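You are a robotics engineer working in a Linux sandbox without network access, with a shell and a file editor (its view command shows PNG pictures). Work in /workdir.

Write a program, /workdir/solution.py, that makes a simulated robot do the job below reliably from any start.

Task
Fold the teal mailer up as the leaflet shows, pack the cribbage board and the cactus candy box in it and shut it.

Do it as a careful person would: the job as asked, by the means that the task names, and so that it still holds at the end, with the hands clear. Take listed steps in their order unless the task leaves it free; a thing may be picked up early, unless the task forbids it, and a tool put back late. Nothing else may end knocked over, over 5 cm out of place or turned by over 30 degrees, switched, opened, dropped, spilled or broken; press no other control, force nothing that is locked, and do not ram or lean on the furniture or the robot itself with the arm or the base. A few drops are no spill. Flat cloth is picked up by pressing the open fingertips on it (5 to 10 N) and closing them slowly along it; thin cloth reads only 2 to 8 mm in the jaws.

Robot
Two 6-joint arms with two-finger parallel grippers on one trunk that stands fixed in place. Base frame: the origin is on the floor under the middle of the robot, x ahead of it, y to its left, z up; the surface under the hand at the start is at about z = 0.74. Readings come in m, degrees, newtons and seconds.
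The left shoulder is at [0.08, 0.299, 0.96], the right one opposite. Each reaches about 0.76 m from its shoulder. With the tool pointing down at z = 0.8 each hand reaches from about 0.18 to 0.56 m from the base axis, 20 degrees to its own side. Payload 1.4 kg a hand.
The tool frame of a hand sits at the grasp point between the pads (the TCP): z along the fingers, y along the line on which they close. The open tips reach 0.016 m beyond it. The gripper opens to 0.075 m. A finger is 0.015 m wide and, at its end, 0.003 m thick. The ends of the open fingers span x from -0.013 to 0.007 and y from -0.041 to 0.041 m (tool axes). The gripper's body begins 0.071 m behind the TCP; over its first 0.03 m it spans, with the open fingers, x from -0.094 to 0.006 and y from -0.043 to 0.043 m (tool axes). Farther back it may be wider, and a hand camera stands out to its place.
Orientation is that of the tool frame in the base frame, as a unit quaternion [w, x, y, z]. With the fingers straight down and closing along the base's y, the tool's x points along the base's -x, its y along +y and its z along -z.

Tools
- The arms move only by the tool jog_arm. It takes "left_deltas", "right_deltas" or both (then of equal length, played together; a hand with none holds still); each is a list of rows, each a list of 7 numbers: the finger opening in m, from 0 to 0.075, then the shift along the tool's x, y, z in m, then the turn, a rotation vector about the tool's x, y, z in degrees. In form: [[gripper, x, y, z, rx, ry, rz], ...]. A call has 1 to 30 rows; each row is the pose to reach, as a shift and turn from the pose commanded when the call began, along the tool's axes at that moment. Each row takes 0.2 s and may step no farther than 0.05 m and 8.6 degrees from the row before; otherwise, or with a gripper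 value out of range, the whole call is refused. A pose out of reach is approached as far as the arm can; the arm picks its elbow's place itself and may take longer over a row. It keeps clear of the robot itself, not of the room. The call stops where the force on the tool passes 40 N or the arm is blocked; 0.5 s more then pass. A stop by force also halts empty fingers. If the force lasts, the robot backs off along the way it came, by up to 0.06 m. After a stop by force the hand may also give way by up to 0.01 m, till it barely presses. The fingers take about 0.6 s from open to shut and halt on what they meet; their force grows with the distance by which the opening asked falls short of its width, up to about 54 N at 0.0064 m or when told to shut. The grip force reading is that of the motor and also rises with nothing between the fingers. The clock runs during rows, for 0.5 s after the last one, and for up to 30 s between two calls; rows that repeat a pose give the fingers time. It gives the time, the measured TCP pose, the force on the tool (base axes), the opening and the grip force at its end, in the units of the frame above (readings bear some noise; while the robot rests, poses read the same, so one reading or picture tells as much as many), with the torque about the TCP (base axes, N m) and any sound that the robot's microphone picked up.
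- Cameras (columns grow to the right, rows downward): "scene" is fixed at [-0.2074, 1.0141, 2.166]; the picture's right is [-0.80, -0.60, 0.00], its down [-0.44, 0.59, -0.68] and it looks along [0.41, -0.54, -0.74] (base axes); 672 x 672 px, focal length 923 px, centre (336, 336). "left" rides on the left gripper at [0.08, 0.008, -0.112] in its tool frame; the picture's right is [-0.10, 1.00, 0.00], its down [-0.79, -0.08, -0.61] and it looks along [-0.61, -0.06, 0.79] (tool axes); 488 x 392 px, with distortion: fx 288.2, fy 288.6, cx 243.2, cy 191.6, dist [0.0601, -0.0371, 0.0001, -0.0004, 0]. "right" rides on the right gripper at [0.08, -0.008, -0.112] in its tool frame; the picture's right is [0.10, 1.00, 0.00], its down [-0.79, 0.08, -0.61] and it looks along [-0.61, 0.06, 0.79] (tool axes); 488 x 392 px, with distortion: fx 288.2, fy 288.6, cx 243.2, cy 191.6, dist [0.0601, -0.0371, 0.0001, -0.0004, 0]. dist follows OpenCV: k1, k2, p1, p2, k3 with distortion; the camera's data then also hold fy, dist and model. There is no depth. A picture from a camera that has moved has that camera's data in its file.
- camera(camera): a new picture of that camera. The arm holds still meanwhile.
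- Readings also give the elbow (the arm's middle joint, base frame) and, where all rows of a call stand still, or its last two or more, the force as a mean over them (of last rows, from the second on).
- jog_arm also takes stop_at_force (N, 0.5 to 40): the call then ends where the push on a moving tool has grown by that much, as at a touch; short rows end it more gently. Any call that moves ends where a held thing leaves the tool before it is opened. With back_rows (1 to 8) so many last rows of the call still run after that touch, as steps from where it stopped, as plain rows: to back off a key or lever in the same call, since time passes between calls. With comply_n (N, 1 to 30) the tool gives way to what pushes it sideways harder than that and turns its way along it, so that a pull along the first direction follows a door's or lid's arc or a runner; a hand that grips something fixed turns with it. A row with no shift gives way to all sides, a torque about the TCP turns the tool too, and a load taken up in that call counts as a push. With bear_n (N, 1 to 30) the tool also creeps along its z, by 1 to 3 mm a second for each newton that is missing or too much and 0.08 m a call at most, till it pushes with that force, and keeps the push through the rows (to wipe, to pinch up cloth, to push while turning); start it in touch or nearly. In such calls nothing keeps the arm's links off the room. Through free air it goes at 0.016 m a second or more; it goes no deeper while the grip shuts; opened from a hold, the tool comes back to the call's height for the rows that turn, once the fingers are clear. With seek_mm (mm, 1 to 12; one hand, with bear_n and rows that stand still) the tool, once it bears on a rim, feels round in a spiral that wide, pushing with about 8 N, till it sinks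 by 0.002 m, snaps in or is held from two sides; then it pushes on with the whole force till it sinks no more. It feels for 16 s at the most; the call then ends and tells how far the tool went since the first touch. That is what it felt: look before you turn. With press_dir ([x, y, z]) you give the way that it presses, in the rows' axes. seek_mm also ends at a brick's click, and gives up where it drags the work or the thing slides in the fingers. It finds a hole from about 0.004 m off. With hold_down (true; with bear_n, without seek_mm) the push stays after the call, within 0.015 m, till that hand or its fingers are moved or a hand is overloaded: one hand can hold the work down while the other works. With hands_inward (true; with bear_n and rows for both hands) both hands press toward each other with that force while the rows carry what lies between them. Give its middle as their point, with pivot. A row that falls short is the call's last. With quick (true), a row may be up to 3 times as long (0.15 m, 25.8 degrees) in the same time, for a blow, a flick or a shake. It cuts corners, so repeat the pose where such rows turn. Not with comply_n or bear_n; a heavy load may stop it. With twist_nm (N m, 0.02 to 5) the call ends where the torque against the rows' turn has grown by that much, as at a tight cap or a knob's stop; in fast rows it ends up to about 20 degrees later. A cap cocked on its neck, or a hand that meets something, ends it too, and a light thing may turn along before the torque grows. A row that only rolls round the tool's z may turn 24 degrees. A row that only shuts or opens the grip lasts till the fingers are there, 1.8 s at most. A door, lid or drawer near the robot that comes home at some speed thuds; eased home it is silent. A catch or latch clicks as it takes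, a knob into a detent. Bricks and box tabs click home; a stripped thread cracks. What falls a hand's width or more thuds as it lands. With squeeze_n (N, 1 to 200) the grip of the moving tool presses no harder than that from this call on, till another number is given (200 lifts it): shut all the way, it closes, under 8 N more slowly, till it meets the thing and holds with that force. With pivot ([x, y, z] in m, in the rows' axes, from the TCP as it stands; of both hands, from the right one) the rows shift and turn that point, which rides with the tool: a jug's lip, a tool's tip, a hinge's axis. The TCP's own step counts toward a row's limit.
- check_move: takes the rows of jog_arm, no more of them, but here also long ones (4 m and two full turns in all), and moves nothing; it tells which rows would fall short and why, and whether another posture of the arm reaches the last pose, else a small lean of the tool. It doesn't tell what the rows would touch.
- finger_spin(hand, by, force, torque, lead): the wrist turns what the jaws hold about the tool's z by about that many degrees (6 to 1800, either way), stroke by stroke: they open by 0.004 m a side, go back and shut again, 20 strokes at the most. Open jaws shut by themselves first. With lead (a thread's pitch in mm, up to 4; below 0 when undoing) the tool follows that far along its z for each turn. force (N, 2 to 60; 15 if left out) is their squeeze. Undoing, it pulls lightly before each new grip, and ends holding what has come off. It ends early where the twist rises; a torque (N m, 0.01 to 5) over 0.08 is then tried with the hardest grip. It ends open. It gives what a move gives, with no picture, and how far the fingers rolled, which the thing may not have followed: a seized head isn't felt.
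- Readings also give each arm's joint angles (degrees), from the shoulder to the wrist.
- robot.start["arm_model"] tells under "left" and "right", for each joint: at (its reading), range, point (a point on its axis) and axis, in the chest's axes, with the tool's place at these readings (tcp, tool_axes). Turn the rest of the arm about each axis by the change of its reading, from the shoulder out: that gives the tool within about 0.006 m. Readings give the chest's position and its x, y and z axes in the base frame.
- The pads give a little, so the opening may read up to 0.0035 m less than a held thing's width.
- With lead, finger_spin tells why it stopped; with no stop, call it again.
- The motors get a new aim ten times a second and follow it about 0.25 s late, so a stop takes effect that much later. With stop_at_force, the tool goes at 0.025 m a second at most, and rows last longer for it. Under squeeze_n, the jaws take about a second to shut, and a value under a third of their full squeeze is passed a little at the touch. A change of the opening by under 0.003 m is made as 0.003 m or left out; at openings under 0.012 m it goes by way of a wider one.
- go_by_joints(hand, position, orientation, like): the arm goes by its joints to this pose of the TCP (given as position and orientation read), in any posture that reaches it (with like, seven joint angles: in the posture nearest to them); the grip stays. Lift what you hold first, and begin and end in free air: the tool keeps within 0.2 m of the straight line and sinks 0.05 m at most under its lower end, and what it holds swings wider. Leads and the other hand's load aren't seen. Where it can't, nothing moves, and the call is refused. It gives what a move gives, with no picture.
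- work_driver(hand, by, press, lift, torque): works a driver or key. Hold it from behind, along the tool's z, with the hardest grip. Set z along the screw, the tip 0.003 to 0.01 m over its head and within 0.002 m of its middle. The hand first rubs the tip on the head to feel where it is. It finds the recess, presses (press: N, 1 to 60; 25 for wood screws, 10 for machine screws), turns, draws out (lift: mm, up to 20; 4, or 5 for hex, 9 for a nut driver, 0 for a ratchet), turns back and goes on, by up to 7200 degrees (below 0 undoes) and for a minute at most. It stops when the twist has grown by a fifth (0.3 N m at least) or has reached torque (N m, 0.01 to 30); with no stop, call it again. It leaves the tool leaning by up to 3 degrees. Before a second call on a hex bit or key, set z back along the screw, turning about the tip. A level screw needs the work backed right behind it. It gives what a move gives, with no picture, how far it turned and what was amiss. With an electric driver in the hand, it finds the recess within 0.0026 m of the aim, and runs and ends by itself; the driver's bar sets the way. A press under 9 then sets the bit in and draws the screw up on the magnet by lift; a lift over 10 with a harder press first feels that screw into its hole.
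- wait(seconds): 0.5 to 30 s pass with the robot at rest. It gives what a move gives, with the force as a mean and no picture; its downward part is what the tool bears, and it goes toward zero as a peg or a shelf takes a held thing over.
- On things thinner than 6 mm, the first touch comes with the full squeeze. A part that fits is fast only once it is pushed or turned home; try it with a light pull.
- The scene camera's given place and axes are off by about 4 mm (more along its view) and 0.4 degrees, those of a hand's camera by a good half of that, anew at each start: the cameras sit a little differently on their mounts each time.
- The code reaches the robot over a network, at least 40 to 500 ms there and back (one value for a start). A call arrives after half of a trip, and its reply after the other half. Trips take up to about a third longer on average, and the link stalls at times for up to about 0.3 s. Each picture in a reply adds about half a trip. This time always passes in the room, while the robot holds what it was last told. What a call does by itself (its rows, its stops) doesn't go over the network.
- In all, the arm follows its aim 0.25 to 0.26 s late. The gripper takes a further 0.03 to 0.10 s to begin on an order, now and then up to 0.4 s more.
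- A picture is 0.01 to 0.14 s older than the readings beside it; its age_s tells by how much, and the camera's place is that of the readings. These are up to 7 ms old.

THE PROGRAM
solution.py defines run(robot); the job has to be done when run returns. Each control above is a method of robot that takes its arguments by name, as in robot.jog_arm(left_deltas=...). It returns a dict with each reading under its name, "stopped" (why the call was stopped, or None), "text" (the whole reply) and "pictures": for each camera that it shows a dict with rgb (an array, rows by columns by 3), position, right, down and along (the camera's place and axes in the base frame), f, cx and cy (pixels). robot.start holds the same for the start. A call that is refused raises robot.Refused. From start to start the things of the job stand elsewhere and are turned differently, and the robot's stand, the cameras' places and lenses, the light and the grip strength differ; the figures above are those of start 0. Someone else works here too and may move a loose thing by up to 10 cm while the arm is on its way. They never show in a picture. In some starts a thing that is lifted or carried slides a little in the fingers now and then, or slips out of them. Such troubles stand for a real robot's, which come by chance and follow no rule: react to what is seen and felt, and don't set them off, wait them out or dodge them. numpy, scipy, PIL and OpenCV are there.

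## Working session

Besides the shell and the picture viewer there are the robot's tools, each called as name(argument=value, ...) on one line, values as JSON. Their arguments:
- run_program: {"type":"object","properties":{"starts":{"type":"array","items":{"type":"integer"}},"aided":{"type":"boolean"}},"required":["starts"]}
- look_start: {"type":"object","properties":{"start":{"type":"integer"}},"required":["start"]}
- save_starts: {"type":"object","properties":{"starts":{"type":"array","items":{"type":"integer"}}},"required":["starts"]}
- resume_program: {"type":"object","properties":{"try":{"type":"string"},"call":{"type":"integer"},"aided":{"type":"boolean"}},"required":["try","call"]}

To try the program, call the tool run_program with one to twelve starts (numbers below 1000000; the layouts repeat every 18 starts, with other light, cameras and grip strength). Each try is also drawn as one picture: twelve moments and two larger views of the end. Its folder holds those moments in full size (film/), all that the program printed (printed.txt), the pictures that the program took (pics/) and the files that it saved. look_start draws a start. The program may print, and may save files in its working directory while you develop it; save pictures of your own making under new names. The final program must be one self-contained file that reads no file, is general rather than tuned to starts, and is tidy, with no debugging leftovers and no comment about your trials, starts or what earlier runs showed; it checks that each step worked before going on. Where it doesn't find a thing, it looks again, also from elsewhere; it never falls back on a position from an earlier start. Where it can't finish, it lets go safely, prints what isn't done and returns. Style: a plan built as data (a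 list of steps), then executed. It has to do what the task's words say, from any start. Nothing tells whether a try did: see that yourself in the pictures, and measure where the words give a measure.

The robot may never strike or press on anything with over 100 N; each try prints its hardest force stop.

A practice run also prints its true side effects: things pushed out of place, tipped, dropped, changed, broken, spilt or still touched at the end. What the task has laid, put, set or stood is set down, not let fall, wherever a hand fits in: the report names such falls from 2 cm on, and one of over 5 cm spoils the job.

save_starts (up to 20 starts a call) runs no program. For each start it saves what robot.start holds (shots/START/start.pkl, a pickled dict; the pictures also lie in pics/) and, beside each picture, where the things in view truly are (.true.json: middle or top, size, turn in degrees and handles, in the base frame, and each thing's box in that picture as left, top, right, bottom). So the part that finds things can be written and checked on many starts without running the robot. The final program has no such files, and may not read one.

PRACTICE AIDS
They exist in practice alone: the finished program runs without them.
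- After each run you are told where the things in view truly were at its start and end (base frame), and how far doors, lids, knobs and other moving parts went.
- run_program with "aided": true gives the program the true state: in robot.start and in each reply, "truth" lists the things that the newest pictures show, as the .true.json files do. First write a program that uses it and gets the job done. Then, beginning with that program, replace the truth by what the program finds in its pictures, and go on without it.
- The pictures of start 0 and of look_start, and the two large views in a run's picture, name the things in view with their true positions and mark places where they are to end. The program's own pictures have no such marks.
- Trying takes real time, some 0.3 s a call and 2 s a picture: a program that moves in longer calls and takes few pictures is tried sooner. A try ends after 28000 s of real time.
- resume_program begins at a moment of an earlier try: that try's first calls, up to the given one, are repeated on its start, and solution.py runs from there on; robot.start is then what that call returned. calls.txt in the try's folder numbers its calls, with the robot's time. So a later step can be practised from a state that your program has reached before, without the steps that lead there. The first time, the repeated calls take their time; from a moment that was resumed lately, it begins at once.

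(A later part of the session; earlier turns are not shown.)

```bash
cd /workdir && cat src/p2.py
```

```text
# ------------------------------------------------------------------------------------------------------------ pictures

class View:
    """A picture without lens distortion.

    `hidden` marks the robot in it, `table` the free table top, and `tint` is the table's hue in its light.
    """

    def __init__(self, picture):
        self.focal = np.array([picture['f'], picture.get('fy', picture['f'])])
        self.centre = np.array([picture['cx'], picture['cy']]) - .5
        self.size = np.array(picture['rgb'].shape[1::-1])
        matrix = np.r_[np.c_[np.diag(self.focal), self.centre], [Z]]
        maps = cv2.initUndistortRectifyMap(matrix, np.array(picture.get('dist', np.zeros(5)), float), None, matrix,
                                           tuple(map(int, self.size)), cv2.CV_32FC1)
        self.rgb = cv2.remap(picture['rgb'], *maps, cv2.INTER_CUBIC, borderMode=cv2.BORDER_REPLICATE).astype(np.float32)
        self.mount = frame(rigid([picture[k] for k in ('right', 'down', 'along')]), 1000 * np.array(picture['position']))
        self.hand = self.joints = self.table = self.tint = None
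        self.hidden = np.zeros(self.rgb.shape[:2], bool)

    def pixels(self, local):
        return self.focal * local[..., :2] / np.maximum(local[..., 2:], 1) + self.centre

    def rays(self, pixels):
        return np.insert((np.asarray(pixels, float) - self.centre) / self.focal, 2, 1, -1)

    def on_plane(self, camera, pixels, height):
        rays = self.rays(pixels) @ camera[:3, :3].T
        return camera[:3, 3] + rays * ((height - camera[2, 3]) / np.minimum(rays[:, 2:], -1e-3))

    def paint(self, pose, pieces, scale=1, near=15):
        """The mask of convex pieces whose frame lies at `pose` in the camera's."""
        mask = np.zeros(self.size[::-1] // scale, np.uint8)
        for piece in pieces:
            points = apply(pose, piece)
            if points[:, 2].min() < near:
                a, b = points[points[:, 2] >= near][:, None], points[points[:, 2] < near]
                if not len(a):
                    continue
                cuts = a + (b - a) * (a[..., 2:] - near) / (a[..., 2:] - b[:, 2:])
                points = np.r_[a[:, 0], cuts.reshape(-1, 3)]
            hull = cv2.convexHull((8 * ((self.pixels(points) + .5) / scale - .5)).astype(np.int32))
            cv2.fillConvexPoly(mask, hull, 1, shift=3)
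        return mask

    def hide(self, camera, pieces, margin):
        mask = cv2.dilate(self.paint(inv(camera), pieces), np.ones((2 * margin + 1,) * 2, np.uint8))
        self.hidden |= mask > 0

    def from_above(self, camera, points):
        """The colours at a grid of points of the room, and which of them are in sight."""
        local = apply(inv(camera), points)
        pixels = self.pixels(local).astype(np.float32)
        free = cv2.remap(np.uint8(~self.hidden), pixels, None, cv2.INTER_NEAREST)
        return cv2.remap(self.rgb, pixels, None, cv2.INTER_LINEAR), (free > 0) & (local[..., 2] > 30)


def tealness(rgb):
    return (rgb[..., 1:].min(-1) - rgb[..., 0]) / (rgb.max(-1) + 10)


def is_teal(rgb):
    return tealness(rgb) > .3


def fingertip_pixel(rgb, guess, reach=22):
    """The middle of the last 30 square pixels of a dark fingertip, or None if its background is not plain."""
    def share(patch, finger, ground):
        return (ground - patch) @ (ground - finger) / (norm(ground - finger) ** 2 + 1e-6)

    def grown(mask, size):
        return cv2.dilate(mask, np.ones((size, size), np.uint8))

    left, top = np.round(guess).astype(int) - reach
    window = rgb[top:top + 2 * reach + 8, left:left + 2 * reach]
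    finger = np.median(window[window.max(2) <= np.percentile(window.max(2), 8)], 0)
    ground = np.median(window[:8].reshape(-1, 3), 0)
    labels = cv2.connectedComponents(np.uint8(share(window, finger, ground) > .5))[1]
    if norm(ground - finger) < 40 or not labels[-1].any():
        return None
    mask = np.uint8(labels == np.bincount(labels[-1][labels[-1] > 0]).argmax())
    row, column = rows[0], int(columns[rows <= rows[0] + 1].mean())
    if not (6 <= row <= 2 * reach - 8 and 10 < column < 2 * reach - 10):
        return None
    patch, mask = (image[row - 6:row + 12, column - 10:column + 11] for image in (window, mask))
    ring, core = grown(mask, 9) > grown(mask, 5), grown(1 - mask, 3) == 0
    if core.sum() < 8:
        return None
    cover = share(patch, np.median(patch[core], 0), np.median(patch[ring], 0))
    fine = cv2.resize(cover * grown(mask, 5), None, fx=8, fy=8, interpolation=cv2.INTER_CUBIC) > .5
    end = np.argwhere(fine)[:30 * 64, ::-1]
    if cover[ring].std() > .15 or len(end) < 30 * 64:
        return None
    return (end.mean(0) + .5) / 8 - .5 + (left + column - 10, top + row - 6)


def teal_edges(view, pixels, normals, ranges):
    """For each point, up to three offsets along its normal at which teal ends; 1000 where there are fewer."""
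    half = np.ceil(ranges.max()) + 4
    offsets = np.arange(-half, half + .1, .5)
    at = (pixels[:, None] + normals[:, None] * offsets[:, None]).T[::-1]
    red, green, blue = np.moveaxis(view.rgb, 2, 0)
    amount, teal, hidden = (map_coordinates(image, at, order=1, cval=np.nan).T for image in (
        np.maximum((green + blue) / 2 - red, 0), tealness(view.rgb), np.float32(view.hidden)))
    drop = np.nan_to_num((amount[:, 4:-8] - amount[:, 8:-4]) / (np.maximum(amount[:, :-12], amount[:, 2:-10]) + 10))
    beyond = np.minimum(np.minimum(teal[:, 8:-4], teal[:, 10:-2]), teal[:, 12:])
    offsets = offsets[6:-6]
    good = (drop > .2) & (teal[:, 1:-11] > .3) & (beyond < .3) & (hidden[:, 6:-6] < .5)
    good &= (drop >= np.roll(drop, 1, 1)) & (drop > np.roll(drop, -1, 1)) & (abs(offsets) <= ranges[:, None] + .5)
    best = np.argsort(-drop * good, 1)[:, :3].clip(1, len(offsets) - 2)
    before, peak, after = (np.take_along_axis(drop, best + k, 1) for k in (-1, 0, 1))
    fraction = np.clip(.5 * (before - after) / np.minimum(before - 2 * peak + after, -1e-6), -1, 1)
    return np.where(np.take_along_axis(good, best, 1), offsets[best] + fraction / 2 + .3, 1000)


def consensus(jacobian, offsets, tolerance, random, count=300):
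    """The unknowns, each of unit spread, that put most edge points on one of their offsets."""
    u, s, v = np.linalg.svd(jacobian, full_matrices=False)
    size = int(np.clip((s > 2 * tolerance).sum(), 1, 16))
    basis = u[:, :size] * s[:size]
    guesses, spreads = np.zeros((count, size)), np.tile(np.eye(size), (count, 1, 1))
    found = np.flatnonzero(offsets.min(1) < 500)
    for _ in range(2 * size + 8):
        pick = random.choice(found, count)
        gain = np.einsum('nij,nj->ni', spreads, basis[pick])
        variance = (gain * basis[pick]).sum(1, keepdims=True) + tolerance ** 2
        error = offsets[pick] - (guesses * basis[pick]).sum(1, keepdims=True)
        choice = (error ** 2 / variance / 2 - random.gumbel(size=error.shape)).argmin(1)
        error = np.take_along_axis(error, choice[:, None], 1)
        weight = gain / variance * (error ** 2 < 9 * variance)
        guesses += weight * error
        spreads -= weight[:, :, None] * gain[:, None]
    misses = abs(offsets[found] - (guesses @ basis[found].T)[..., None]).min(2)
    scores = np.exp(-(misses / tolerance) ** 2 / 2).sum(1) - .7 * (guesses ** 2).sum(1)
    return v[:size].T @ guesses[scores.argmax()]


class Matcher:
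    """Scores places of a shape by the pixels of its colour that it covers, less the other pixels that it covers."""

    def __init__(self, views, cameras, masks, shape, height=TABLE, scale=2):
        self.views, self.cameras, self.masks = views, cameras, masks
        self.shape, self.height, self.scale = shape, height, scale
        self.votes = [cv2.resize(np.float32(2 * mask - 1) * ~view.hidden, tuple(map(int, view.size // scale)),
                                 interpolation=cv2.INTER_AREA) for view, mask in zip(views, masks)]

    def cover(self, place):
        """The score, and the number of pixels in sight, of the shape at x, y, yaw."""
        total = np.zeros(2)
        for view, camera, votes in zip(self.views, self.cameras, self.votes):
            under = votes[view.paint(inv(camera) @ lying(*place, self.height), self.shape, self.scale) > 0]
            total += under.sum(), np.count_nonzero(under)
        return total

    def seeds(self, random, count):
        """Random places at which the colour shows on the table."""
        points = np.concatenate([
            view.on_plane(camera, np.argwhere(mask & view.table & ~view.hidden)[:, ::-1], self.height + 10)
            for view, camera, mask in zip(self.views, self.cameras, self.masks)])
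        return np.c_[random.choice(points[:, :2], count), random.uniform(-180, 180, count)] if len(points) else []

    def best(self, random, places, spread, brood, rounds=9):
        """The best place near any of `places`, by ever finer random search from the best of each heading."""
        scored = [(self.cover(place)[0], *place) for place in places]
        for k in range(rounds):
            leaders = {wrap(entry[3]) // 24: entry for entry in sorted(scored)}
            parents = np.array(sorted(leaders.values(), reverse=True)[:max(1, 10 - 2 * k)])[:, 1:]
            trials = random.choice(parents, brood) + random.normal(0, spread, (brood, 3)) * .7 ** k
            scored += [(self.cover(place)[0], *place) for place in trials]
        return np.array(max(scored)[1:])


# -------------------------------------------------------------------------------------------------------- the estimate

class Estimate:
    """Kalman filter on the arms' errors, the mailer's place, its creases and the scene camera's error.

    An arm's error is: joint offsets, a twist at the hand, a twist at the shoulder, and a twist that fades as it moves.
    """
    ARMS = {-1: slice(0, 24), 1: slice(24, 48)}
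    BOX, ANGLES, SCENE = slice(48, 54), slice(54, 70), slice(70, 76)
    PLAY = np.r_[1, 1, 1, rad([.2] * 3)]

    def __init__(self):
        arm = np.r_[rad([1.5, 2, 2, 3, 3, 3]), 3, 3, 3, rad([.4, .4, 1]), 12, 12, 12, rad([.3, .7, .3]), self.PLAY]
        self.state = np.zeros(76)
        self.state[50] = TABLE
        self.cov = np.diag(np.r_[arm, arm, 5, 5, 2, rad([.1, .1, 1] + [.2] * 16), 3, 3, 6, rad([.3] * 3)] ** 2)

    def copy(self):
        other = Estimate()
        other.state, other.cov = self.state.copy(), self.cov.copy()
        return other

    @property
    def box(self):
        values = self.state[self.BOX]
        return frame(rot(values[5] * Z) @ rot([*values[3:5], 0]), values[:3])

    @property
    def angles(self):
        return dict(zip(CREASES, np.degrees(self.state[self.ANGLES])))

    def doubt(self, crease):
        index = self.ANGLES.start + CREASES.index(crease)
        return np.degrees(np.sqrt(self.cov[index, index]))

    def expect(self, crease, angle, doubt):
        index = self.ANGLES.start + CREASES.index(crease)
        self.cov[index], self.cov[:, index] = 0, 0
        self.state[index], self.cov[index, index] = rad(angle), rad(doubt) ** 2

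    def move_box(self, mm, degrees, place=None):
        """Allows for an unseen slide of the mailer, to `place` if that is given."""
        if place is not None:
            self.state[[48, 49, 53]] = *place[:2], rad(place[2])
        self.cov[[48, 49, 53], [48, 49, 53]] += mm ** 2, mm ** 2, rad(degrees) ** 2

    def move_arm(self, side, travel):
        kept = .98 * np.exp(-travel / rad(60))
        part = slice(self.ARMS[side].start + 18, self.ARMS[side].stop)
        self.state[part] *= kept
        self.cov[part] *= kept
        self.cov[:, part] *= kept
        self.cov[part, part] += np.diag(self.PLAY ** 2 * (1 - kept ** 2))

    def fingertips(self, hand, q):
        error = self.state[self.ARMS[hand.side]]
        shoulder = shift(hand.arm.points[0])
        return (shoulder @ twist(error[12:18]) @ inv(shoulder) @ hand.arm.forward(q + error[:6])
                @ twist(error[6:12] + error[18:]))

    def camera(self, view):
        if view.hand is None:
            return view.mount @ twist(self.state[self.SCENE])
        return self.fingertips(view.hand, view.joints) @ view.mount

    def camera_jacobian(self, view):
        jacobian, back = np.zeros((6, len(self.state))), inv(self.camera(view))
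        part = self.SCENE if view.hand is None else self.ARMS[view.hand.side]
        for index in range(part.start, part.stop):
            self.state[index] += 1e-5
            step = back @ self.camera(view)
            self.state[index] -= 1e-5
            jacobian[:, index] = np.r_[step[:3, 3], step[2, 1], step[0, 2], step[1, 0]] / 1e-5
        return jacobian

    def outline(self, view):
        """Where teal should end in a picture: pixels, their outward normals, and how those move with the state."""
        camera, box, angles = self.camera(view), self.box, self.angles
        eye, owner, crease = camera[:3, 3], OUTLINE[:, 0].astype(int), OUTLINE[:, 5] > 0
        frames = np.array([box @ panel_frame(angles, name) for name in PANELS])
        axes, origins = frames[owner, :3, :3], frames[owner, :3, 3]
        facing = np.sign(((eye - origins) * axes[..., 2]).sum(1) - CARD / 2)
        points = np.einsum('kij,kj->ki', axes, np.c_[OUTLINE[:, 1:3], CARD / 2 * (1 + facing * ~crease)]) + origins
        outward = np.einsum('kij,kj->ki', axes[..., :2], OUTLINE[:, 3:5])
        across = unit(np.cross(np.cross(axes[..., 2], outward), points - eye))
        across *= np.sign((across * outward).sum(1, keepdims=True))
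        points += across * CARD / 2 * crease[:, None]
        local, side = apply(inv(camera), points), across @ camera[:3, :3]
        pixels, normals = view.pixels(local), unit(side[:, :2])
        gradient = across * view.focal[0] / np.maximum(local[:, 2:] * norm(side[:, :2], axis=1, keepdims=True), 1)

        rays = points + 3 * across / norm(gradient, axis=1, keepdims=True) - eye
        behind = np.full(len(points), np.inf)
        for k, panel in enumerate(PANELS.values()):
            start, ways = apply(inv(frames[k]), eye), rays @ frames[k, :3, :3]
            for face in (0, CARD):
                t = (face - start[2]) / (ways[:, 2] + 1e-9)
                hits = (t > 0) & (owner != k) & (outside(panel, start + t[:, None] * ways) < 0)
                behind[hits] = np.minimum(behind, (t - 1) * norm(rays, axis=1))[hits]
        cut_shows = (-CARD * facing * (gradient * axes[..., 2]).sum(1) > 1.5) & ~crease
        usable = np.isinf(behind) | cut_shows & (behind > 4)
        usable &= (local[:, 2] > 30) & (abs((unit(points - eye) * axes[..., 2]).sum(1)) > .15)
        usable &= ((pixels > 6) & (pixels < view.size - 7)).all(1)
        usable[usable] = ~view.hidden[tuple(np.round(pixels[usable]).astype(int).T[::-1])]

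        points, gradient = points[usable], gradient[usable]
        wrench = np.c_[gradient @ camera[:3, :3], np.cross(points - eye, gradient) @ camera[:3, :3]]
        jacobian = -wrench @ self.camera_jacobian(view)
        jacobian[:, self.BOX] = np.c_[gradient, np.cross(points - box[:3, 3], gradient) @ box[:3, :3]]
        for k, name in enumerate(CREASES):
            pivot, axis = apply(frames[k + 1], PANELS[name].pivot), frames[k + 1, :3, :3] @ PANELS[name].axis
            jacobian[:, self.ANGLES.start + k] = RIDES[owner[usable], k] * (np.cross(points - pivot, gradient) @ axis)
        return pixels[usable], normals[usable], jacobian

    def fitted(self, view, random):
        """The estimate after a picture, with the numbers of outline points that were found and that were due."""
        new, info, root = self.copy(), np.linalg.inv(self.cov), np.linalg.cholesky(self.cov)
        for cap in (50, 25, 10, 4, 2.5, 2):
            pixels, normals, jacobian = new.outline(view)
            if len(pixels) < 10:
                return self, 0, len(pixels)
            spread = norm(jacobian @ root, axis=1)
            if cap > 10 and 6 * spread.max() < cap:
                continue
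            offsets = teal_edges(view, pixels, normals, np.clip(3.5 * spread, 2, cap))
            if (offsets.min(1) < 500).sum() < 10:
                return self, 0, len(pixels)
            home, step, tolerance = self.state - new.state, np.zeros(len(info)), max(cap / 15, .8)
            if cap >= 10:
                step = home + root @ consensus(jacobian @ root, offsets - (jacobian @ home)[:, None], tolerance, random)
            for slack in (2, 1.4, 1):
                nearest = abs(offsets - (jacobian @ step)[:, None]).argmin(1)
                chosen = offsets[np.arange(len(offsets)), nearest]
                misses = chosen - jacobian @ step
                weights = (abs(misses) < 20) / (1 + (misses / slack / tolerance) ** 2) ** 2 / max(1, tolerance) ** 2
                normal = info + jacobian.T @ (jacobian * weights[:, None])
                step = np.linalg.solve(normal, jacobian.T @ (weights * chosen) + info @ home)
            new.state += step
        cov = np.linalg.inv(normal)
        new.cov = (cov + cov.T) / 2
        return new, int((abs(misses) < 1.2).sum()), len(pixels)
```

```bash
cd /workdir && cat src/p3.py
```

```text
# ------------------------------------------------------------------------------------------- the table and the items

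def hue(rgb):
    """0 for red to 1 for yellow."""
    return (rgb[..., 1] - rgb[..., 2]) / np.maximum(rgb[..., 0] - rgb[..., 2], 1)


def is_warm(rgb):
    return (rgb[..., 0] > 50) & (rgb[..., 0] > 1.07 * rgb[..., 2]) & (hue(rgb) > .3) & (hue(rgb) < 1.1)


def is_brown(rgb):
    return is_warm(rgb) & (rgb[..., 0] > 1.3 * rgb[..., 2]) & (hue(rgb) < .75)


def is_table(rgb, tint):
    return is_brown(rgb) & (abs(hue(rgb) - tint) < .08)


def filled(mask, size):
    return cv2.morphologyEx(np.uint8(mask), cv2.MORPH_CLOSE, np.ones((size, size), np.uint8)) > 0


def pale_wood(view):
    """Pixels that are yellower and much brighter than the table around them: all of them, and the sure ones."""
    rgb, table = view.rgb, np.float32(view.table & is_table(view.rgb, view.tint))
    around = cv2.blur(rgb[..., 1] * table, (121, 121)) / (cv2.blur(table, (121, 121)) + 1e-6)
    yellow = is_warm(rgb) & ((hue(rgb) > view.tint + .07) | (rgb[..., 0] > 250)) & (rgb[..., 2] > .4 * rgb[..., 0])
    return yellow & (rgb[..., 1] > 1.3 * around), yellow & (rgb[..., 1] > 1.45 * around)


def pink(view):
    """Pixels that may be pink, and those that surely are."""
    red, green, blue = np.moveaxis(view.rgb, 2, 0)
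    return (red > 1.12 * green + 8) & (blue > green), (red > 1.3 * green + 10) & (blue > 1.12 * green + 3)


class Item:
    """A box-shaped thing to pack. `place` is its x, y and yaw in the room, `floor` the height of its underside."""

    def __init__(self, name, size, colour):
        self.name, self.size, self.colour = name, np.array(size), colour
        self.shape = [block(*np.outer(size[:2], (-.5, .5)), (0, size[2]))]
        self.place, self.floor, self.packed = None, TABLE, False

    @property
    def pose(self):
        return lying(*self.place, self.floor)

    @property
    def side(self):
        return -1 if self.place[1] > 0 else 1

    def mask(self, view, camera):
        """The patches of its colour that are not too large or too small for it, with their holes filled."""
        maybe, sure = self.colour(view)
        maybe = cv2.morphologyEx(np.uint8(filled(maybe & view.table & ~view.hidden, 3)), cv2.MORPH_OPEN, np.ones((3, 3)))
        mask = np.zeros_like(maybe)
        for border in cv2.findContours(maybe, cv2.RETR_EXTERNAL, cv2.CHAIN_APPROX_SIMPLE)[0]:
            hull = cv2.convexHull(border)
            width, length = sorted(cv2.minAreaRect(np.float32(view.on_plane(camera, hull[:, 0], TABLE + 15)[:, :2]))[1])
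            patch = cv2.fillConvexPoly(np.zeros_like(mask), hull, 1)
            if 12 < width < self.size[1] + 45 and length < self.size[0] + 50 and sure[patch > 0].mean() > .15:
                mask |= patch
        return mask > 0

    def distance(self, points):
        return norm(np.maximum(abs(apply(inv(lying(*self.place)), points)[..., :2]) - self.size[:2] / 2, 0), axis=-1)


def table_edge(tops, places, axis, default):
    """The first place, going outward along an axis of pictures from above, at which the table ends in a long line."""
    order = np.argsort(abs(places - 600 * (axis == 0)))
    votes = seen = np.zeros(len(places) - 6)
    for rgb, sight, table in tops:
        rgb, sight, table = (np.moveaxis(image, axis, 0)[order] for image in (np.log(rgb + 20), sight, table))
        sharp, lasting = norm(rgb[2:-4] - rgb[4:-2], axis=2) > .2, norm(rgb[:-6] - rgb[6:], axis=2) > .25
        clear = table[:-6] & sight[6:]
        votes, seen = votes + (clear & sharp & lasting).sum(1), seen + clear.sum(1)
    ends = places[order][3:-3][(votes > 20) & (votes > .5 * seen)]
    return ends[0] if len(ends) else default


def stand_corner(tops, xs, ys, default):
    """The near left corner of the leaflet's stand: the end of the line where the table meets white card."""
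    bare = np.any([table for _, _, table in tops], 0)
    border = []
    for rgb, sight, table in tops:
        white = sight & (rgb.min(2) > .75 * rgb.max(2)) & (rgb.min(2) > 90)
        rows, columns = np.nonzero(table[:-8] & ~white[1:-7] & white[2:-6] & ~bare[8:])
        border += list(zip(xs[rows + 2], ys[columns]))
    if len(border) < 25:
        return default
    border = np.array(border)
    lines = (abs(border @ (1, slope) - x) < 8 for slope in np.arange(-.15, .151, .025) for x in xs)
    foot = border[max(lines, key=np.count_nonzero)]
    foot = foot[(abs(foot[:, 1, None] - foot[:, 1]) < 30).sum(1) > 5]
    if len(foot) < 20:
        return default
    end = foot[:, 1].max()
    return np.array([np.median(foot[foot[:, 1] > end - 100, 0]) - 5, end + 10.])


class Room:
    """What limits the work: the table's edges, the leaflet's stand and the robot's own shelf."""
    LEAN, STAND_LENGTH = rad(35), 360

    def __init__(self):
        self.front, self.left, self.right = 150, 580, -580
        self.stand = np.array([900., -700])

    def measure(self, views, cameras):
        def tops(xs, ys):
            points = np.stack([*np.meshgrid(xs, ys, indexing='ij'), np.full((len(xs), len(ys)), TABLE)], -1)
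            for view, camera in zip(views, cameras):
                rgb, sight = view.from_above(camera, points)
                yield rgb, sight & ~is_teal(rgb), sight & is_table(rgb, view.tint)

        xs = np.arange(130, 370, 5)
        self.front = table_edge(tops(xs, np.arange(-440, 440, 5)), xs, 0, self.front)
        xs, ys = np.arange(self.front + 20, self.front + 260, 5), np.arange(380, 600, 5)
        self.left = table_edge(tops(xs, ys), ys, 1, self.left)
        self.right = table_edge(tops(xs, -ys), -ys, 1, self.right)
        xs, ys = np.arange(380, 780, 5), np.arange(-600, 200, 5)
        self.stand = stand_corner(list(tops(xs, ys)), xs, ys, self.stand)

    def table_in(self, view, camera):
        """The part of a picture that shows the table top, up to the height of what lies on it."""
        x, y = self.stand
        top = self.STAND_LENGTH * np.array([np.sin(self.LEAN), 0, np.cos(self.LEAN)])
        foot = block((x, x + top[0]), (y, y - 430), [TABLE])
        table = block((self.front, 790), (self.right, self.left), (TABLE, TABLE + 20))
        return view.paint(inv(camera), [table]) > view.paint(inv(camera), [np.r_[foot, foot[:2] + top]])

    def stand_distance(self, points):
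        x, z = points[..., 0] - self.stand[0], points[..., 2] - TABLE
        sin, cos = np.sin(self.LEAN), np.cos(self.LEAN)
        gaps = np.stack([z * sin - x * cos, x * sin + z * cos - self.STAND_LENGTH, points[..., 1] - self.stand[1]])
        return norm(np.maximum(gaps, 0), axis=0) + np.minimum(gaps.max(0), 0)

    def clearance(self, balls):
        shelf = norm(np.maximum(np.maximum(SHELF.min(0) - balls[:, :3], balls[:, :3] - SHELF.max(0)), 0), axis=1)
        shoulders = norm([balls[:, 0] - 80, abs(balls[:, 1]) - 300, np.maximum(abs(balls[:, 2] - 940) - 30, 0)], axis=0)
        return (np.min([shelf, shoulders - 45, self.stand_distance(balls[:, :3])], 0) - balls[:, 3]).min()


def card_clearance(balls, box, angles):
    """The least distance of balls from the mailer and the table."""
    least = balls[:, 2] - TABLE
    for name, panel in PANELS.items():
        local = apply(inv(box @ panel_frame(angles, name)), balls[:, :3])
        least = np.minimum(least, np.hypot(np.maximum(outside(panel, local), 0), local[:, 2] - CARD / 2))
    return (least - balls[:, 3]).min()


def ball_clearance(a, b):
    return (cdist(a[:, :3], b[:, :3]) - a[:, 3:] - b[:, 3]).min()


# ------------------------------------------------------------------------------------------------------------ the hands

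class Hand:
    """One arm. Its joints are soft, so forces are made by sending it beyond the pose at which it is to stand."""
    STIFFNESS = 1000 * np.array([80, 80, 80, 10, 10, 10])
    FRICTION = rad([.2, .6, .6, .5, .5, .4])
    UPPER_ARM = 8

    def __init__(self, job, name, side):
        self.job, self.name, self.side = job, name, side
        self.arm = Arm(job.reading, name)
        self.gap = self.opening
        self.sag, self.heading = np.zeros((2, 6))
        self.grip = self.load = None
        self.bend = 90
        self.mount_errors = []
        self.pictured_at = self.joints()
        self.relax()

    def relax(self):
        """Takes the measured pose as the commanded one, as the robot does after a stop."""
        self.sent, self.target = self.read_pose(), self.joints()
        self.force, self.torque, self.contact = np.zeros((3, 3))

    @property
    def other(self):
        return self.job.hands[-self.side]

    @property
    def opening(self):
        return 1000 * self.job.reading[self.name + '_finger_gap']

    def read_pose(self):
        w, x, y, z = self.job.reading[self.name + '_orientation']
        position = 1000 * np.array(self.job.reading[self.name + '_position'])
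        return frame(Rotation.from_quat([x, y, z, w]).as_matrix(), position) @ TIP

    def joints(self):
        return self.arm.solve(self.read_pose(), rad(self.job.reading[self.name + '_joint angles'])[Arm.JOINTS])[0]

    def at(self, q=None):
        """The true pose in the room, now or at other joint angles."""
        return self.job.estimate.fingertips(self, self.joints() if q is None else q)

    def goal(self, base=None):
        """The pose at which the hand is to stand, in the mailer's frame."""
        return inv(self.job.box if base is None else base) @ self.at(self.target)

    def point(self, spot=(0, 0, 0)):
        """Where a spot of the hand is, in the mailer's frame."""
        return apply(inv(self.job.box) @ self.at(), spot)

    def aim(self, camera, lean_x, lean_y):
        """An orientation given for the left hand, mirrored for the right one."""
        return aim(camera, lean_x, lean_y) if self.side < 0 else aim(180 - camera, -lean_x, lean_y)

    def solve(self, goal, q=None):
        q = self.arm.solve(goal)[0] if q is None else q
        for _ in range(2):
            q, miss = self.arm.solve(self.arm.forward(q) @ inv(self.at(q)) @ goal, q)
        return q, miss

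    def loaded(self, q, force, torque=(0, 0, 0)):
        return q + np.r_[force, torque] @ self.arm.jacobian(q, self.contact)[1] / self.STIFFNESS

    def joint_margin(self, q):
        return np.degrees(min((q - self.arm.low).min(), (self.arm.high - q).min(), q[2] - rad(20)))

    def balls(self, q, gap):
        """The hand and the arm below the elbow."""
        cloud = apply(self.at(q), hand_cloud(self.side, 15 * round(gap / 15)))
        return np.r_[np.insert(cloud, 3, 2, 1), self.arm.links(q)[self.UPPER_ARM:]]

    def plan(self, path=None, gap=None, force=None, torque=None, base=None, speed=30, rate=6, rows=None, hold=1,
             learn=True):
        """Rows of pose and gap that follow `path`, `speed` mm and `rate` degrees a row, or so many `rows` a pose.

        Poses, forces and torques are given in `base`, by default the mailer's frame. Gaps and forces may be lists
        like the path. With `learn`, a move without force also measures the arm's sag.
        """
        base = self.job.box if base is None else base
        gaps = np.ravel(self.gap if gap is None else gap)
        gaps = np.r_[self.gap if np.ndim(gap) else gaps[0], gaps]
        if path is None and force is None:
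            self.gap = gaps[-1]
            return self, [(self.sent, self.gap)] * (1 + hold), False
        start = self.at(self.target)
        poses = [start, *([start] if path is None else base @ np.reshape(path, (-1, 4, 4)))]
        forces = [self.force, *([self.force] if force is None else np.reshape(force, (-1, 3)) @ base[:3, :3].T)]
        torques = [self.torque, self.torque if torque is None else base[:3, :3] @ torque]
        keys = [[values[min(k, len(values) - 1)] for values in (poses, gaps, forces, torques)]
                for k in range(max(len(poses), len(forces)))]
        result, q, heading = [], self.target, self.heading
        for a, b in zip(keys, keys[1:]):
            count = rows or int(max(*apart(a[0], b[0]) / (speed, rate), norm(b[2] - a[2]) / 2.5) - 1e-3) + 1
            for t in np.arange(1, count + 1) / count:
                width, push, twist_ = ((1 - t) * u + t * v for u, v in zip(a[1:], b[1:]))
                last, (q, miss) = q, self.solve(blend(a[0], b[0], t), q)
                if miss > 6:
                    raise Trouble(f'the {self.name} hand cannot reach')
                heading = np.clip(heading + (q - last) / rad(.15), -1, 1)
                wanted = self.loaded(q, push, twist_) + self.sag + self.FRICTION * heading
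                result.append((self.arm.forward(np.clip(wanted, self.arm.low + .005, self.arm.high - .005)), width))
        self.target, self.heading = q, heading
        _, self.gap, self.force, self.torque = keys[-1]
        return self, result + result[-1:] * hold, learn and not self.force.any() and not self.grip

    def go(self, *args, **options):
        self.job.send(self.plan(*args, **options))

    def route(self, goal, gap, base=None):
        """Poses in the room on a way by the joints to `goal` that keeps clear of everything."""
        job, goal = self.job, (self.job.box if base is None else base) @ goal
        end, miss = self.solve(goal)
        if miss > 6:
            raise Trouble(f'the {self.name} hand cannot reach')
        others, box, angles = self.other.balls(self.other.target, self.other.gap), job.box, job.angles

        def clearance(q):
            balls = self.balls(q, max(gap, self.gap))
            return min(card_clearance(balls, box, angles), job.room.clearance(balls), ball_clearance(balls, others))

        def sampled(stops, step):
            return [a + (b - a) * t for a, b in zip(stops, stops[1:])
                    for t in np.linspace(0, 1, 2 + int(abs(b - a).max() / rad(step)))[1:]]

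        def cost(stops):
            way = sampled(stops, 5)
            wanted = [min(30, *(room + 1.2 * np.degrees(abs(q - near).max()) for near, room in ends)) for q in way]
            return len(way), sum(max(0, want - clearance(q)) ** 2 for q, want in zip(way, wanted)) / 10

        ends = [(q, clearance(q) - 3) for q in (self.target, end)]
        best = [self.target, end]
        length, danger = cost(best)
        rest = self.solve(rest_pose(self))[0]
        backed = [self.solve(drawn_back(self.at(q), 50), q)[0] for q in best]
        for trial in range(30):
            if danger < 1 or danger < 8 and trial > 6:
                break
            share = job.random.uniform(.2, 1.1)
            via = (1 - share) * blend_joints(self.target, end, job.random.random()) + share * rest
            via = np.clip(via + job.random.normal(0, rad(trial / 2), 6), self.arm.low + .1, self.arm.high - .1)
            stops = [self.target, *backed[:trial % 2], via, *backed[1:1 + trial // 2 % 2], end]
            if sum(result := cost(stops)) < length + danger:
                best, (length, danger) = stops, result
        return [self.at(q) for q in sampled(best, 12)]

    def travel(self, goal, gap=None, base=None):
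        gap = self.gap if gap is None else gap
        self.go(self.route(goal, gap, base), gap, base=ROOM, speed=42, rate=8)

    def look(self, needed=False):
        return self.job.look(self, needed)

    def calibrate_mount(self, view):
        """Sets the camera's place on the hand by where the open fingertips show in its picture."""
        if self.opening > 74.5 and len(self.mount_errors) < 5:
            guesses = view.pixels(apply(inv(view.mount), [(6.3, y, -3.4) for y in (-38.75, 38.75)]))
            pixels = [fingertip_pixel(view.rgb, guess) for guess in guesses]
            if all(pixel is not None for pixel in pixels):
                rays = view.rays(pixels) @ view.mount[:3, :3].T
                rays /= rays[:, 2:]
                middle = view.mount[:3, 3] + rays.mean(0) * 77.5 / norm(rays[0] - rays[1])
                self.mount_errors.append((6.3, .7, -3.4) - middle)
        if self.mount_errors:
            view.mount[:3, 3] += np.median(self.mount_errors, 0)


def shortfall(margins):
    return (np.maximum(1 - np.array(margins), 0) ** 2).sum()


def blend_joints(a, b, t):
    return a + (b - a) * t


def rest_pose(hand):
    return put((290, -310 * hand.side, TABLE + 190), aim(180))


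def viewpoint(target, orientation, distance):
    """The hand's pose from which its camera sees `target` above the fingertips."""
    return put(target, orientation, np.array([80, 0, -128]) + distance * turn(Y, -20) @ Z)


# -------------------------------------------------------------------------------------------------------------- the job

class Job:
    """The robot, what is known of the scene, and the ways to move and to look that all steps share."""

    def __init__(self, robot):
        self.robot, self.reading, self.sounds = robot, robot.start, ''
        self.random = np.random.default_rng(0)
        self.estimate = Estimate()
        self.hands = {side: Hand(self, name, side) for name, side in (('left', -1), ('right', 1))}
        self.left, self.right = self.hands.values()
        self.items = {item.name: item for item in (Item('cribbage board', (115, 42, 17), pale_wood),
                                                   Item('candy box', (95, 55, 19), pink))}
        self.room = Room()
        self.done = set()

    @property
    def box(self):
        return self.estimate.box

    @property
    def angles(self):
        return self.estimate.angles

    def call(self, tool, **arguments):
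        try:
            reply = getattr(self.robot, tool)(**arguments)
        except self.robot.Refused as refusal:
            raise Trouble(f'refused: {refusal}') from refusal
        self.reading = {**self.reading, **reply}
        self.sounds += reply.get('heard', '')
        return reply

    def wait(self, seconds):
        self.call('wait', seconds=seconds)

    def send(self, *plans):
        """Plays the rows that the hands have planned, together."""
        count = max(len(rows) for _, rows, _ in plans)
        ways = {hand: rows + rows[-1:] * (count - len(rows)) for hand, rows, _ in plans}
        pending = [{hand: rows[k] for hand, rows in ways.items()} for k in range(count)]
        while pending:
            last = {hand: hand.sent for hand in pending[0]}
            for k, row in enumerate(pending):
                size = max((apart(last[h] @ inv(TIP), row[h][0] @ inv(TIP)) / (47, 8.3)).max() for h in row)
                if size > 1:
                    row = {h: (blend(last[h], row[h][0], 1 / np.ceil(size)), row[h][1]) for h in row}
                    pending.insert(k, row)
                last = {hand: row[hand][0] for hand in row}
            batch, deltas = pending[:30], {}
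            for hand in batch[0]:
                steps = [TIP @ inv(hand.sent) @ row[hand][0] @ inv(TIP) for row in batch]
                deltas[hand.name + '_deltas'] = [
                    np.r_[np.clip(row[hand][1], 0, 75) / 1000, step[:3, 3] / 1000, np.degrees(rotvec(step))].tolist()
                    for row, step in zip(batch, steps)]
            reply = self.call('jog_arm', **deltas)
            for hand in batch[0]:
                hand.sent = batch[-1][hand][0]
            if reply['stopped'] and 'held thing' in reply['text']:
                row = int(re.search(r'stopped in row (\d+)', reply['text']).group(1))
                still = {hand: (hand.sent, hand.gap) for hand in self.hands.values()}
                pending = [{**still, **rest} for rest in pending[min(row, len(pending) - 1):]]
                for hand in self.hands.values():
                    hand.sent = hand.read_pose()
            elif reply['stopped'] or any('out of reach' in key for key in reply):
                for hand in self.hands.values():
                    hand.relax()
                raise Trouble(f'a move was stopped: {reply["stopped"] or "out of reach"}')
            else:
                pending = pending[30:]
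        for hand, _, learn in plans:
            if learn:
                hand.sag = np.clip(hand.sag + np.clip(hand.target - hand.joints(), -rad(1.5), rad(1.5)), -rad(3), rad(3))

    def view(self, hand=None, reply=None):
        """A picture of a hand's camera or, without a hand, of the scene camera."""
        name = hand.name if hand else 'scene'
        view = View((reply or self.call('camera', camera=name))['pictures'][name])
        if hand:
            view.hand, view.joints, view.mount = hand, hand.joints(), inv(hand.read_pose()) @ view.mount
            hand.calibrate_mount(view)
            view.hide(view.mount, hand_shape(hand.side, hand.opening)[:-2], 4)
        camera = self.estimate.camera(view)
        view.hide(camera, [SHELF], 5)
        ball = np.r_[np.eye(3), -np.eye(3), block(*[(-.6, .6)] * 3)]
        for each in self.hands.values():
            view.hide(camera, [b[:3] + b[3] * ball for b in each.arm.links(each.joints())], 5)
            if each is not hand:
                view.hide(inv(each.at()) @ camera, hand_shape(each.side, each.opening), 5)
        view.table = self.room.table_in(view, camera)
        middle = view.paint(inv(camera), [block((290, 600), (-450, 450), [TABLE])]) > view.hidden
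        hues = hue(view.rgb[middle & is_brown(view.rgb)])
        view.tint = np.median(hues) if len(hues) else .5
        return view

    def fit(self, views, estimate):
        """An estimate after those of the pictures that bear it out, and the outline points found and due in all."""
        total, joints = np.zeros(2), {hand: hand.pictured_at for hand in self.hands.values()}
        for view in views:
            estimate = estimate.copy()
            if view.hand:
                estimate.move_arm(view.hand.side, norm(view.joints - joints[view.hand]))
                joints[view.hand] = view.joints
            best, found, due = estimate.fitted(view, self.random)
            for _ in range(2):
                if due > 20 and found < .75 * due:
                    best, found, due = max((best, found, due), estimate.fitted(view, self.random),
                                           key=lambda result: 2 * result[1] - result[2])
            estimate = best if found >= max(15, .5 * due) else estimate
            total += found, due
        return estimate, *total

    def take_in(self, *views):
        """Updates the estimate if the pictures bear it out, and tells whether they do."""
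        estimate, found, due = self.fit(views, self.estimate)
        if found < max(15, .5 * due):
            return False
        self.estimate = estimate
        for view in views:
            if view.hand:
                view.hand.pictured_at = view.joints
        return True

    def find_mailer(self, views, anywhere=False):
        """Searches the pictures for the mailer, near its last place or anywhere; tells whether it was found."""
        cameras, masks = [self.estimate.camera(view) for view in views], [is_teal(view.rgb) for view in views]
        matcher, before = Matcher(views, cameras, masks, mailer_shape(self.angles)), self.estimate
        near = place_of(self.box) + self.random.normal(0, (50, 50, 15), (150, 3))
        seeds = matcher.seeds(self.random, 500) if anywhere else near
        if len(seeds):
            self.estimate = before.copy()
            self.estimate.move_box(20, 5, matcher.best(self.random, seeds, (35, 35, 10), 120 if anywhere else 40))
            if self.take_in(*views):
                return True
        self.estimate = before
        return False

    def find_item(self, item, views, floor=TABLE):
        """Searches the pictures for an item; tells whether it was found."""
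        cameras = map(self.estimate.camera, views)
        sights = [(view, camera, mask) for view, camera in zip(views, cameras) if (mask := item.mask(view, camera)).any()]
        if not sights:
            return False
        matcher = Matcher(*zip(*sights), item.shape, floor)
        place = matcher.best(self.random, matcher.seeds(self.random, 250), (15, 15, 12), 50)
        score, seen = matcher.cover(place)
        if seen < 80 or score < .25 * seen:
            return False
        if item.place is not None:
            place[2] = item.place[2] + wrap(2 * (place[2] - item.place[2])) / 2
        item.place, item.floor = place, floor
        return True

    def look(self, hand, needed=False):
        """Corrects the estimate from a hand's camera. If the mailer has been moved, the step begins again."""
        view = self.view(hand)
        if self.take_in(view):
            return True
        before = self.box
        if self.find_mailer([view, self.view(hand.other), self.view()]):
            if (apart(before, self.box) > (25, 12)).any():
                raise Trouble('the mailer is not where it was')
            return True
        if needed:
            raise Trouble('the mailer is not to be seen')
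        return False

    def inspect(self, hands, *outcomes):
        """Adopts the outcome, a dict of crease: (angle, doubt), that new pictures bear out best.

        The first outcome is the likeliest.
        """
        views, results = [self.view(hand) for hand in hands], []
        for outcome in outcomes:
            estimate = self.estimate.copy()
            for crease, belief in outcome.items():
                estimate.expect(crease, *belief)
            fitted, found, due = self.fit(views, estimate)
            results.append((2 * found - due + 8 * (not results), estimate, fitted))
        _, self.estimate, _ = max(results, key=lambda result: result[0])
        if not self.take_in(*views) and not self.find_mailer(views):
            raise Trouble('the mailer does not look as it should')

    def strain(self, base, stages, solved=None):
        """How badly poses suit the arms and the room. A stage is a list of (hand, pose, force) that occur together."""
        solved, margins = {} if solved is None else solved, []
        for k, stage in enumerate(stages):
            bodies = []
            for hand, pose, force in stage:
                q, miss = hand.solve(base @ pose, solved.get((k, hand)))
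                solved[k, hand] = q if miss < 1 else None
                bodies.append(hand.balls(q, 15))
                joints = min(hand.joint_margin(q), hand.joint_margin(hand.loaded(q, base[:3, :3] @ force)))
                margins += [(joints - miss) / 7, self.room.clearance(bodies[-1]) / 18]
            if len(bodies) == 2:
                margins.append(ball_clearance(*bodies) / 12)
        return shortfall(margins)

    def best_place(self, usual, stages, supports=()):
        """The mailer's x, y and yaw, near the usual ones, that suit those stages and have `supports` on the table."""
        scale, solved, shape = np.array([50, 50, 15]), {}, np.concatenate(mailer_shape(self.angles))

        def cost(step):
            box = lying(*usual + scale * step)
            margins = [(apply(box, (*point, 0))[0] - self.room.front) / 15 for point in supports]
            margins.append(self.room.stand_distance(apply(box, shape)).min() / 20)
            return self.strain(box, stages, solved) + shortfall(margins) + .15 * step @ step

        options = dict(initial_simplex=np.r_[[0 * X], .5 * np.eye(3)], xatol=.08, fatol=.02, maxfev=70)
        return usual + scale * minimize(cost, np.zeros(3), method='Nelder-Mead', options=options).x
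```

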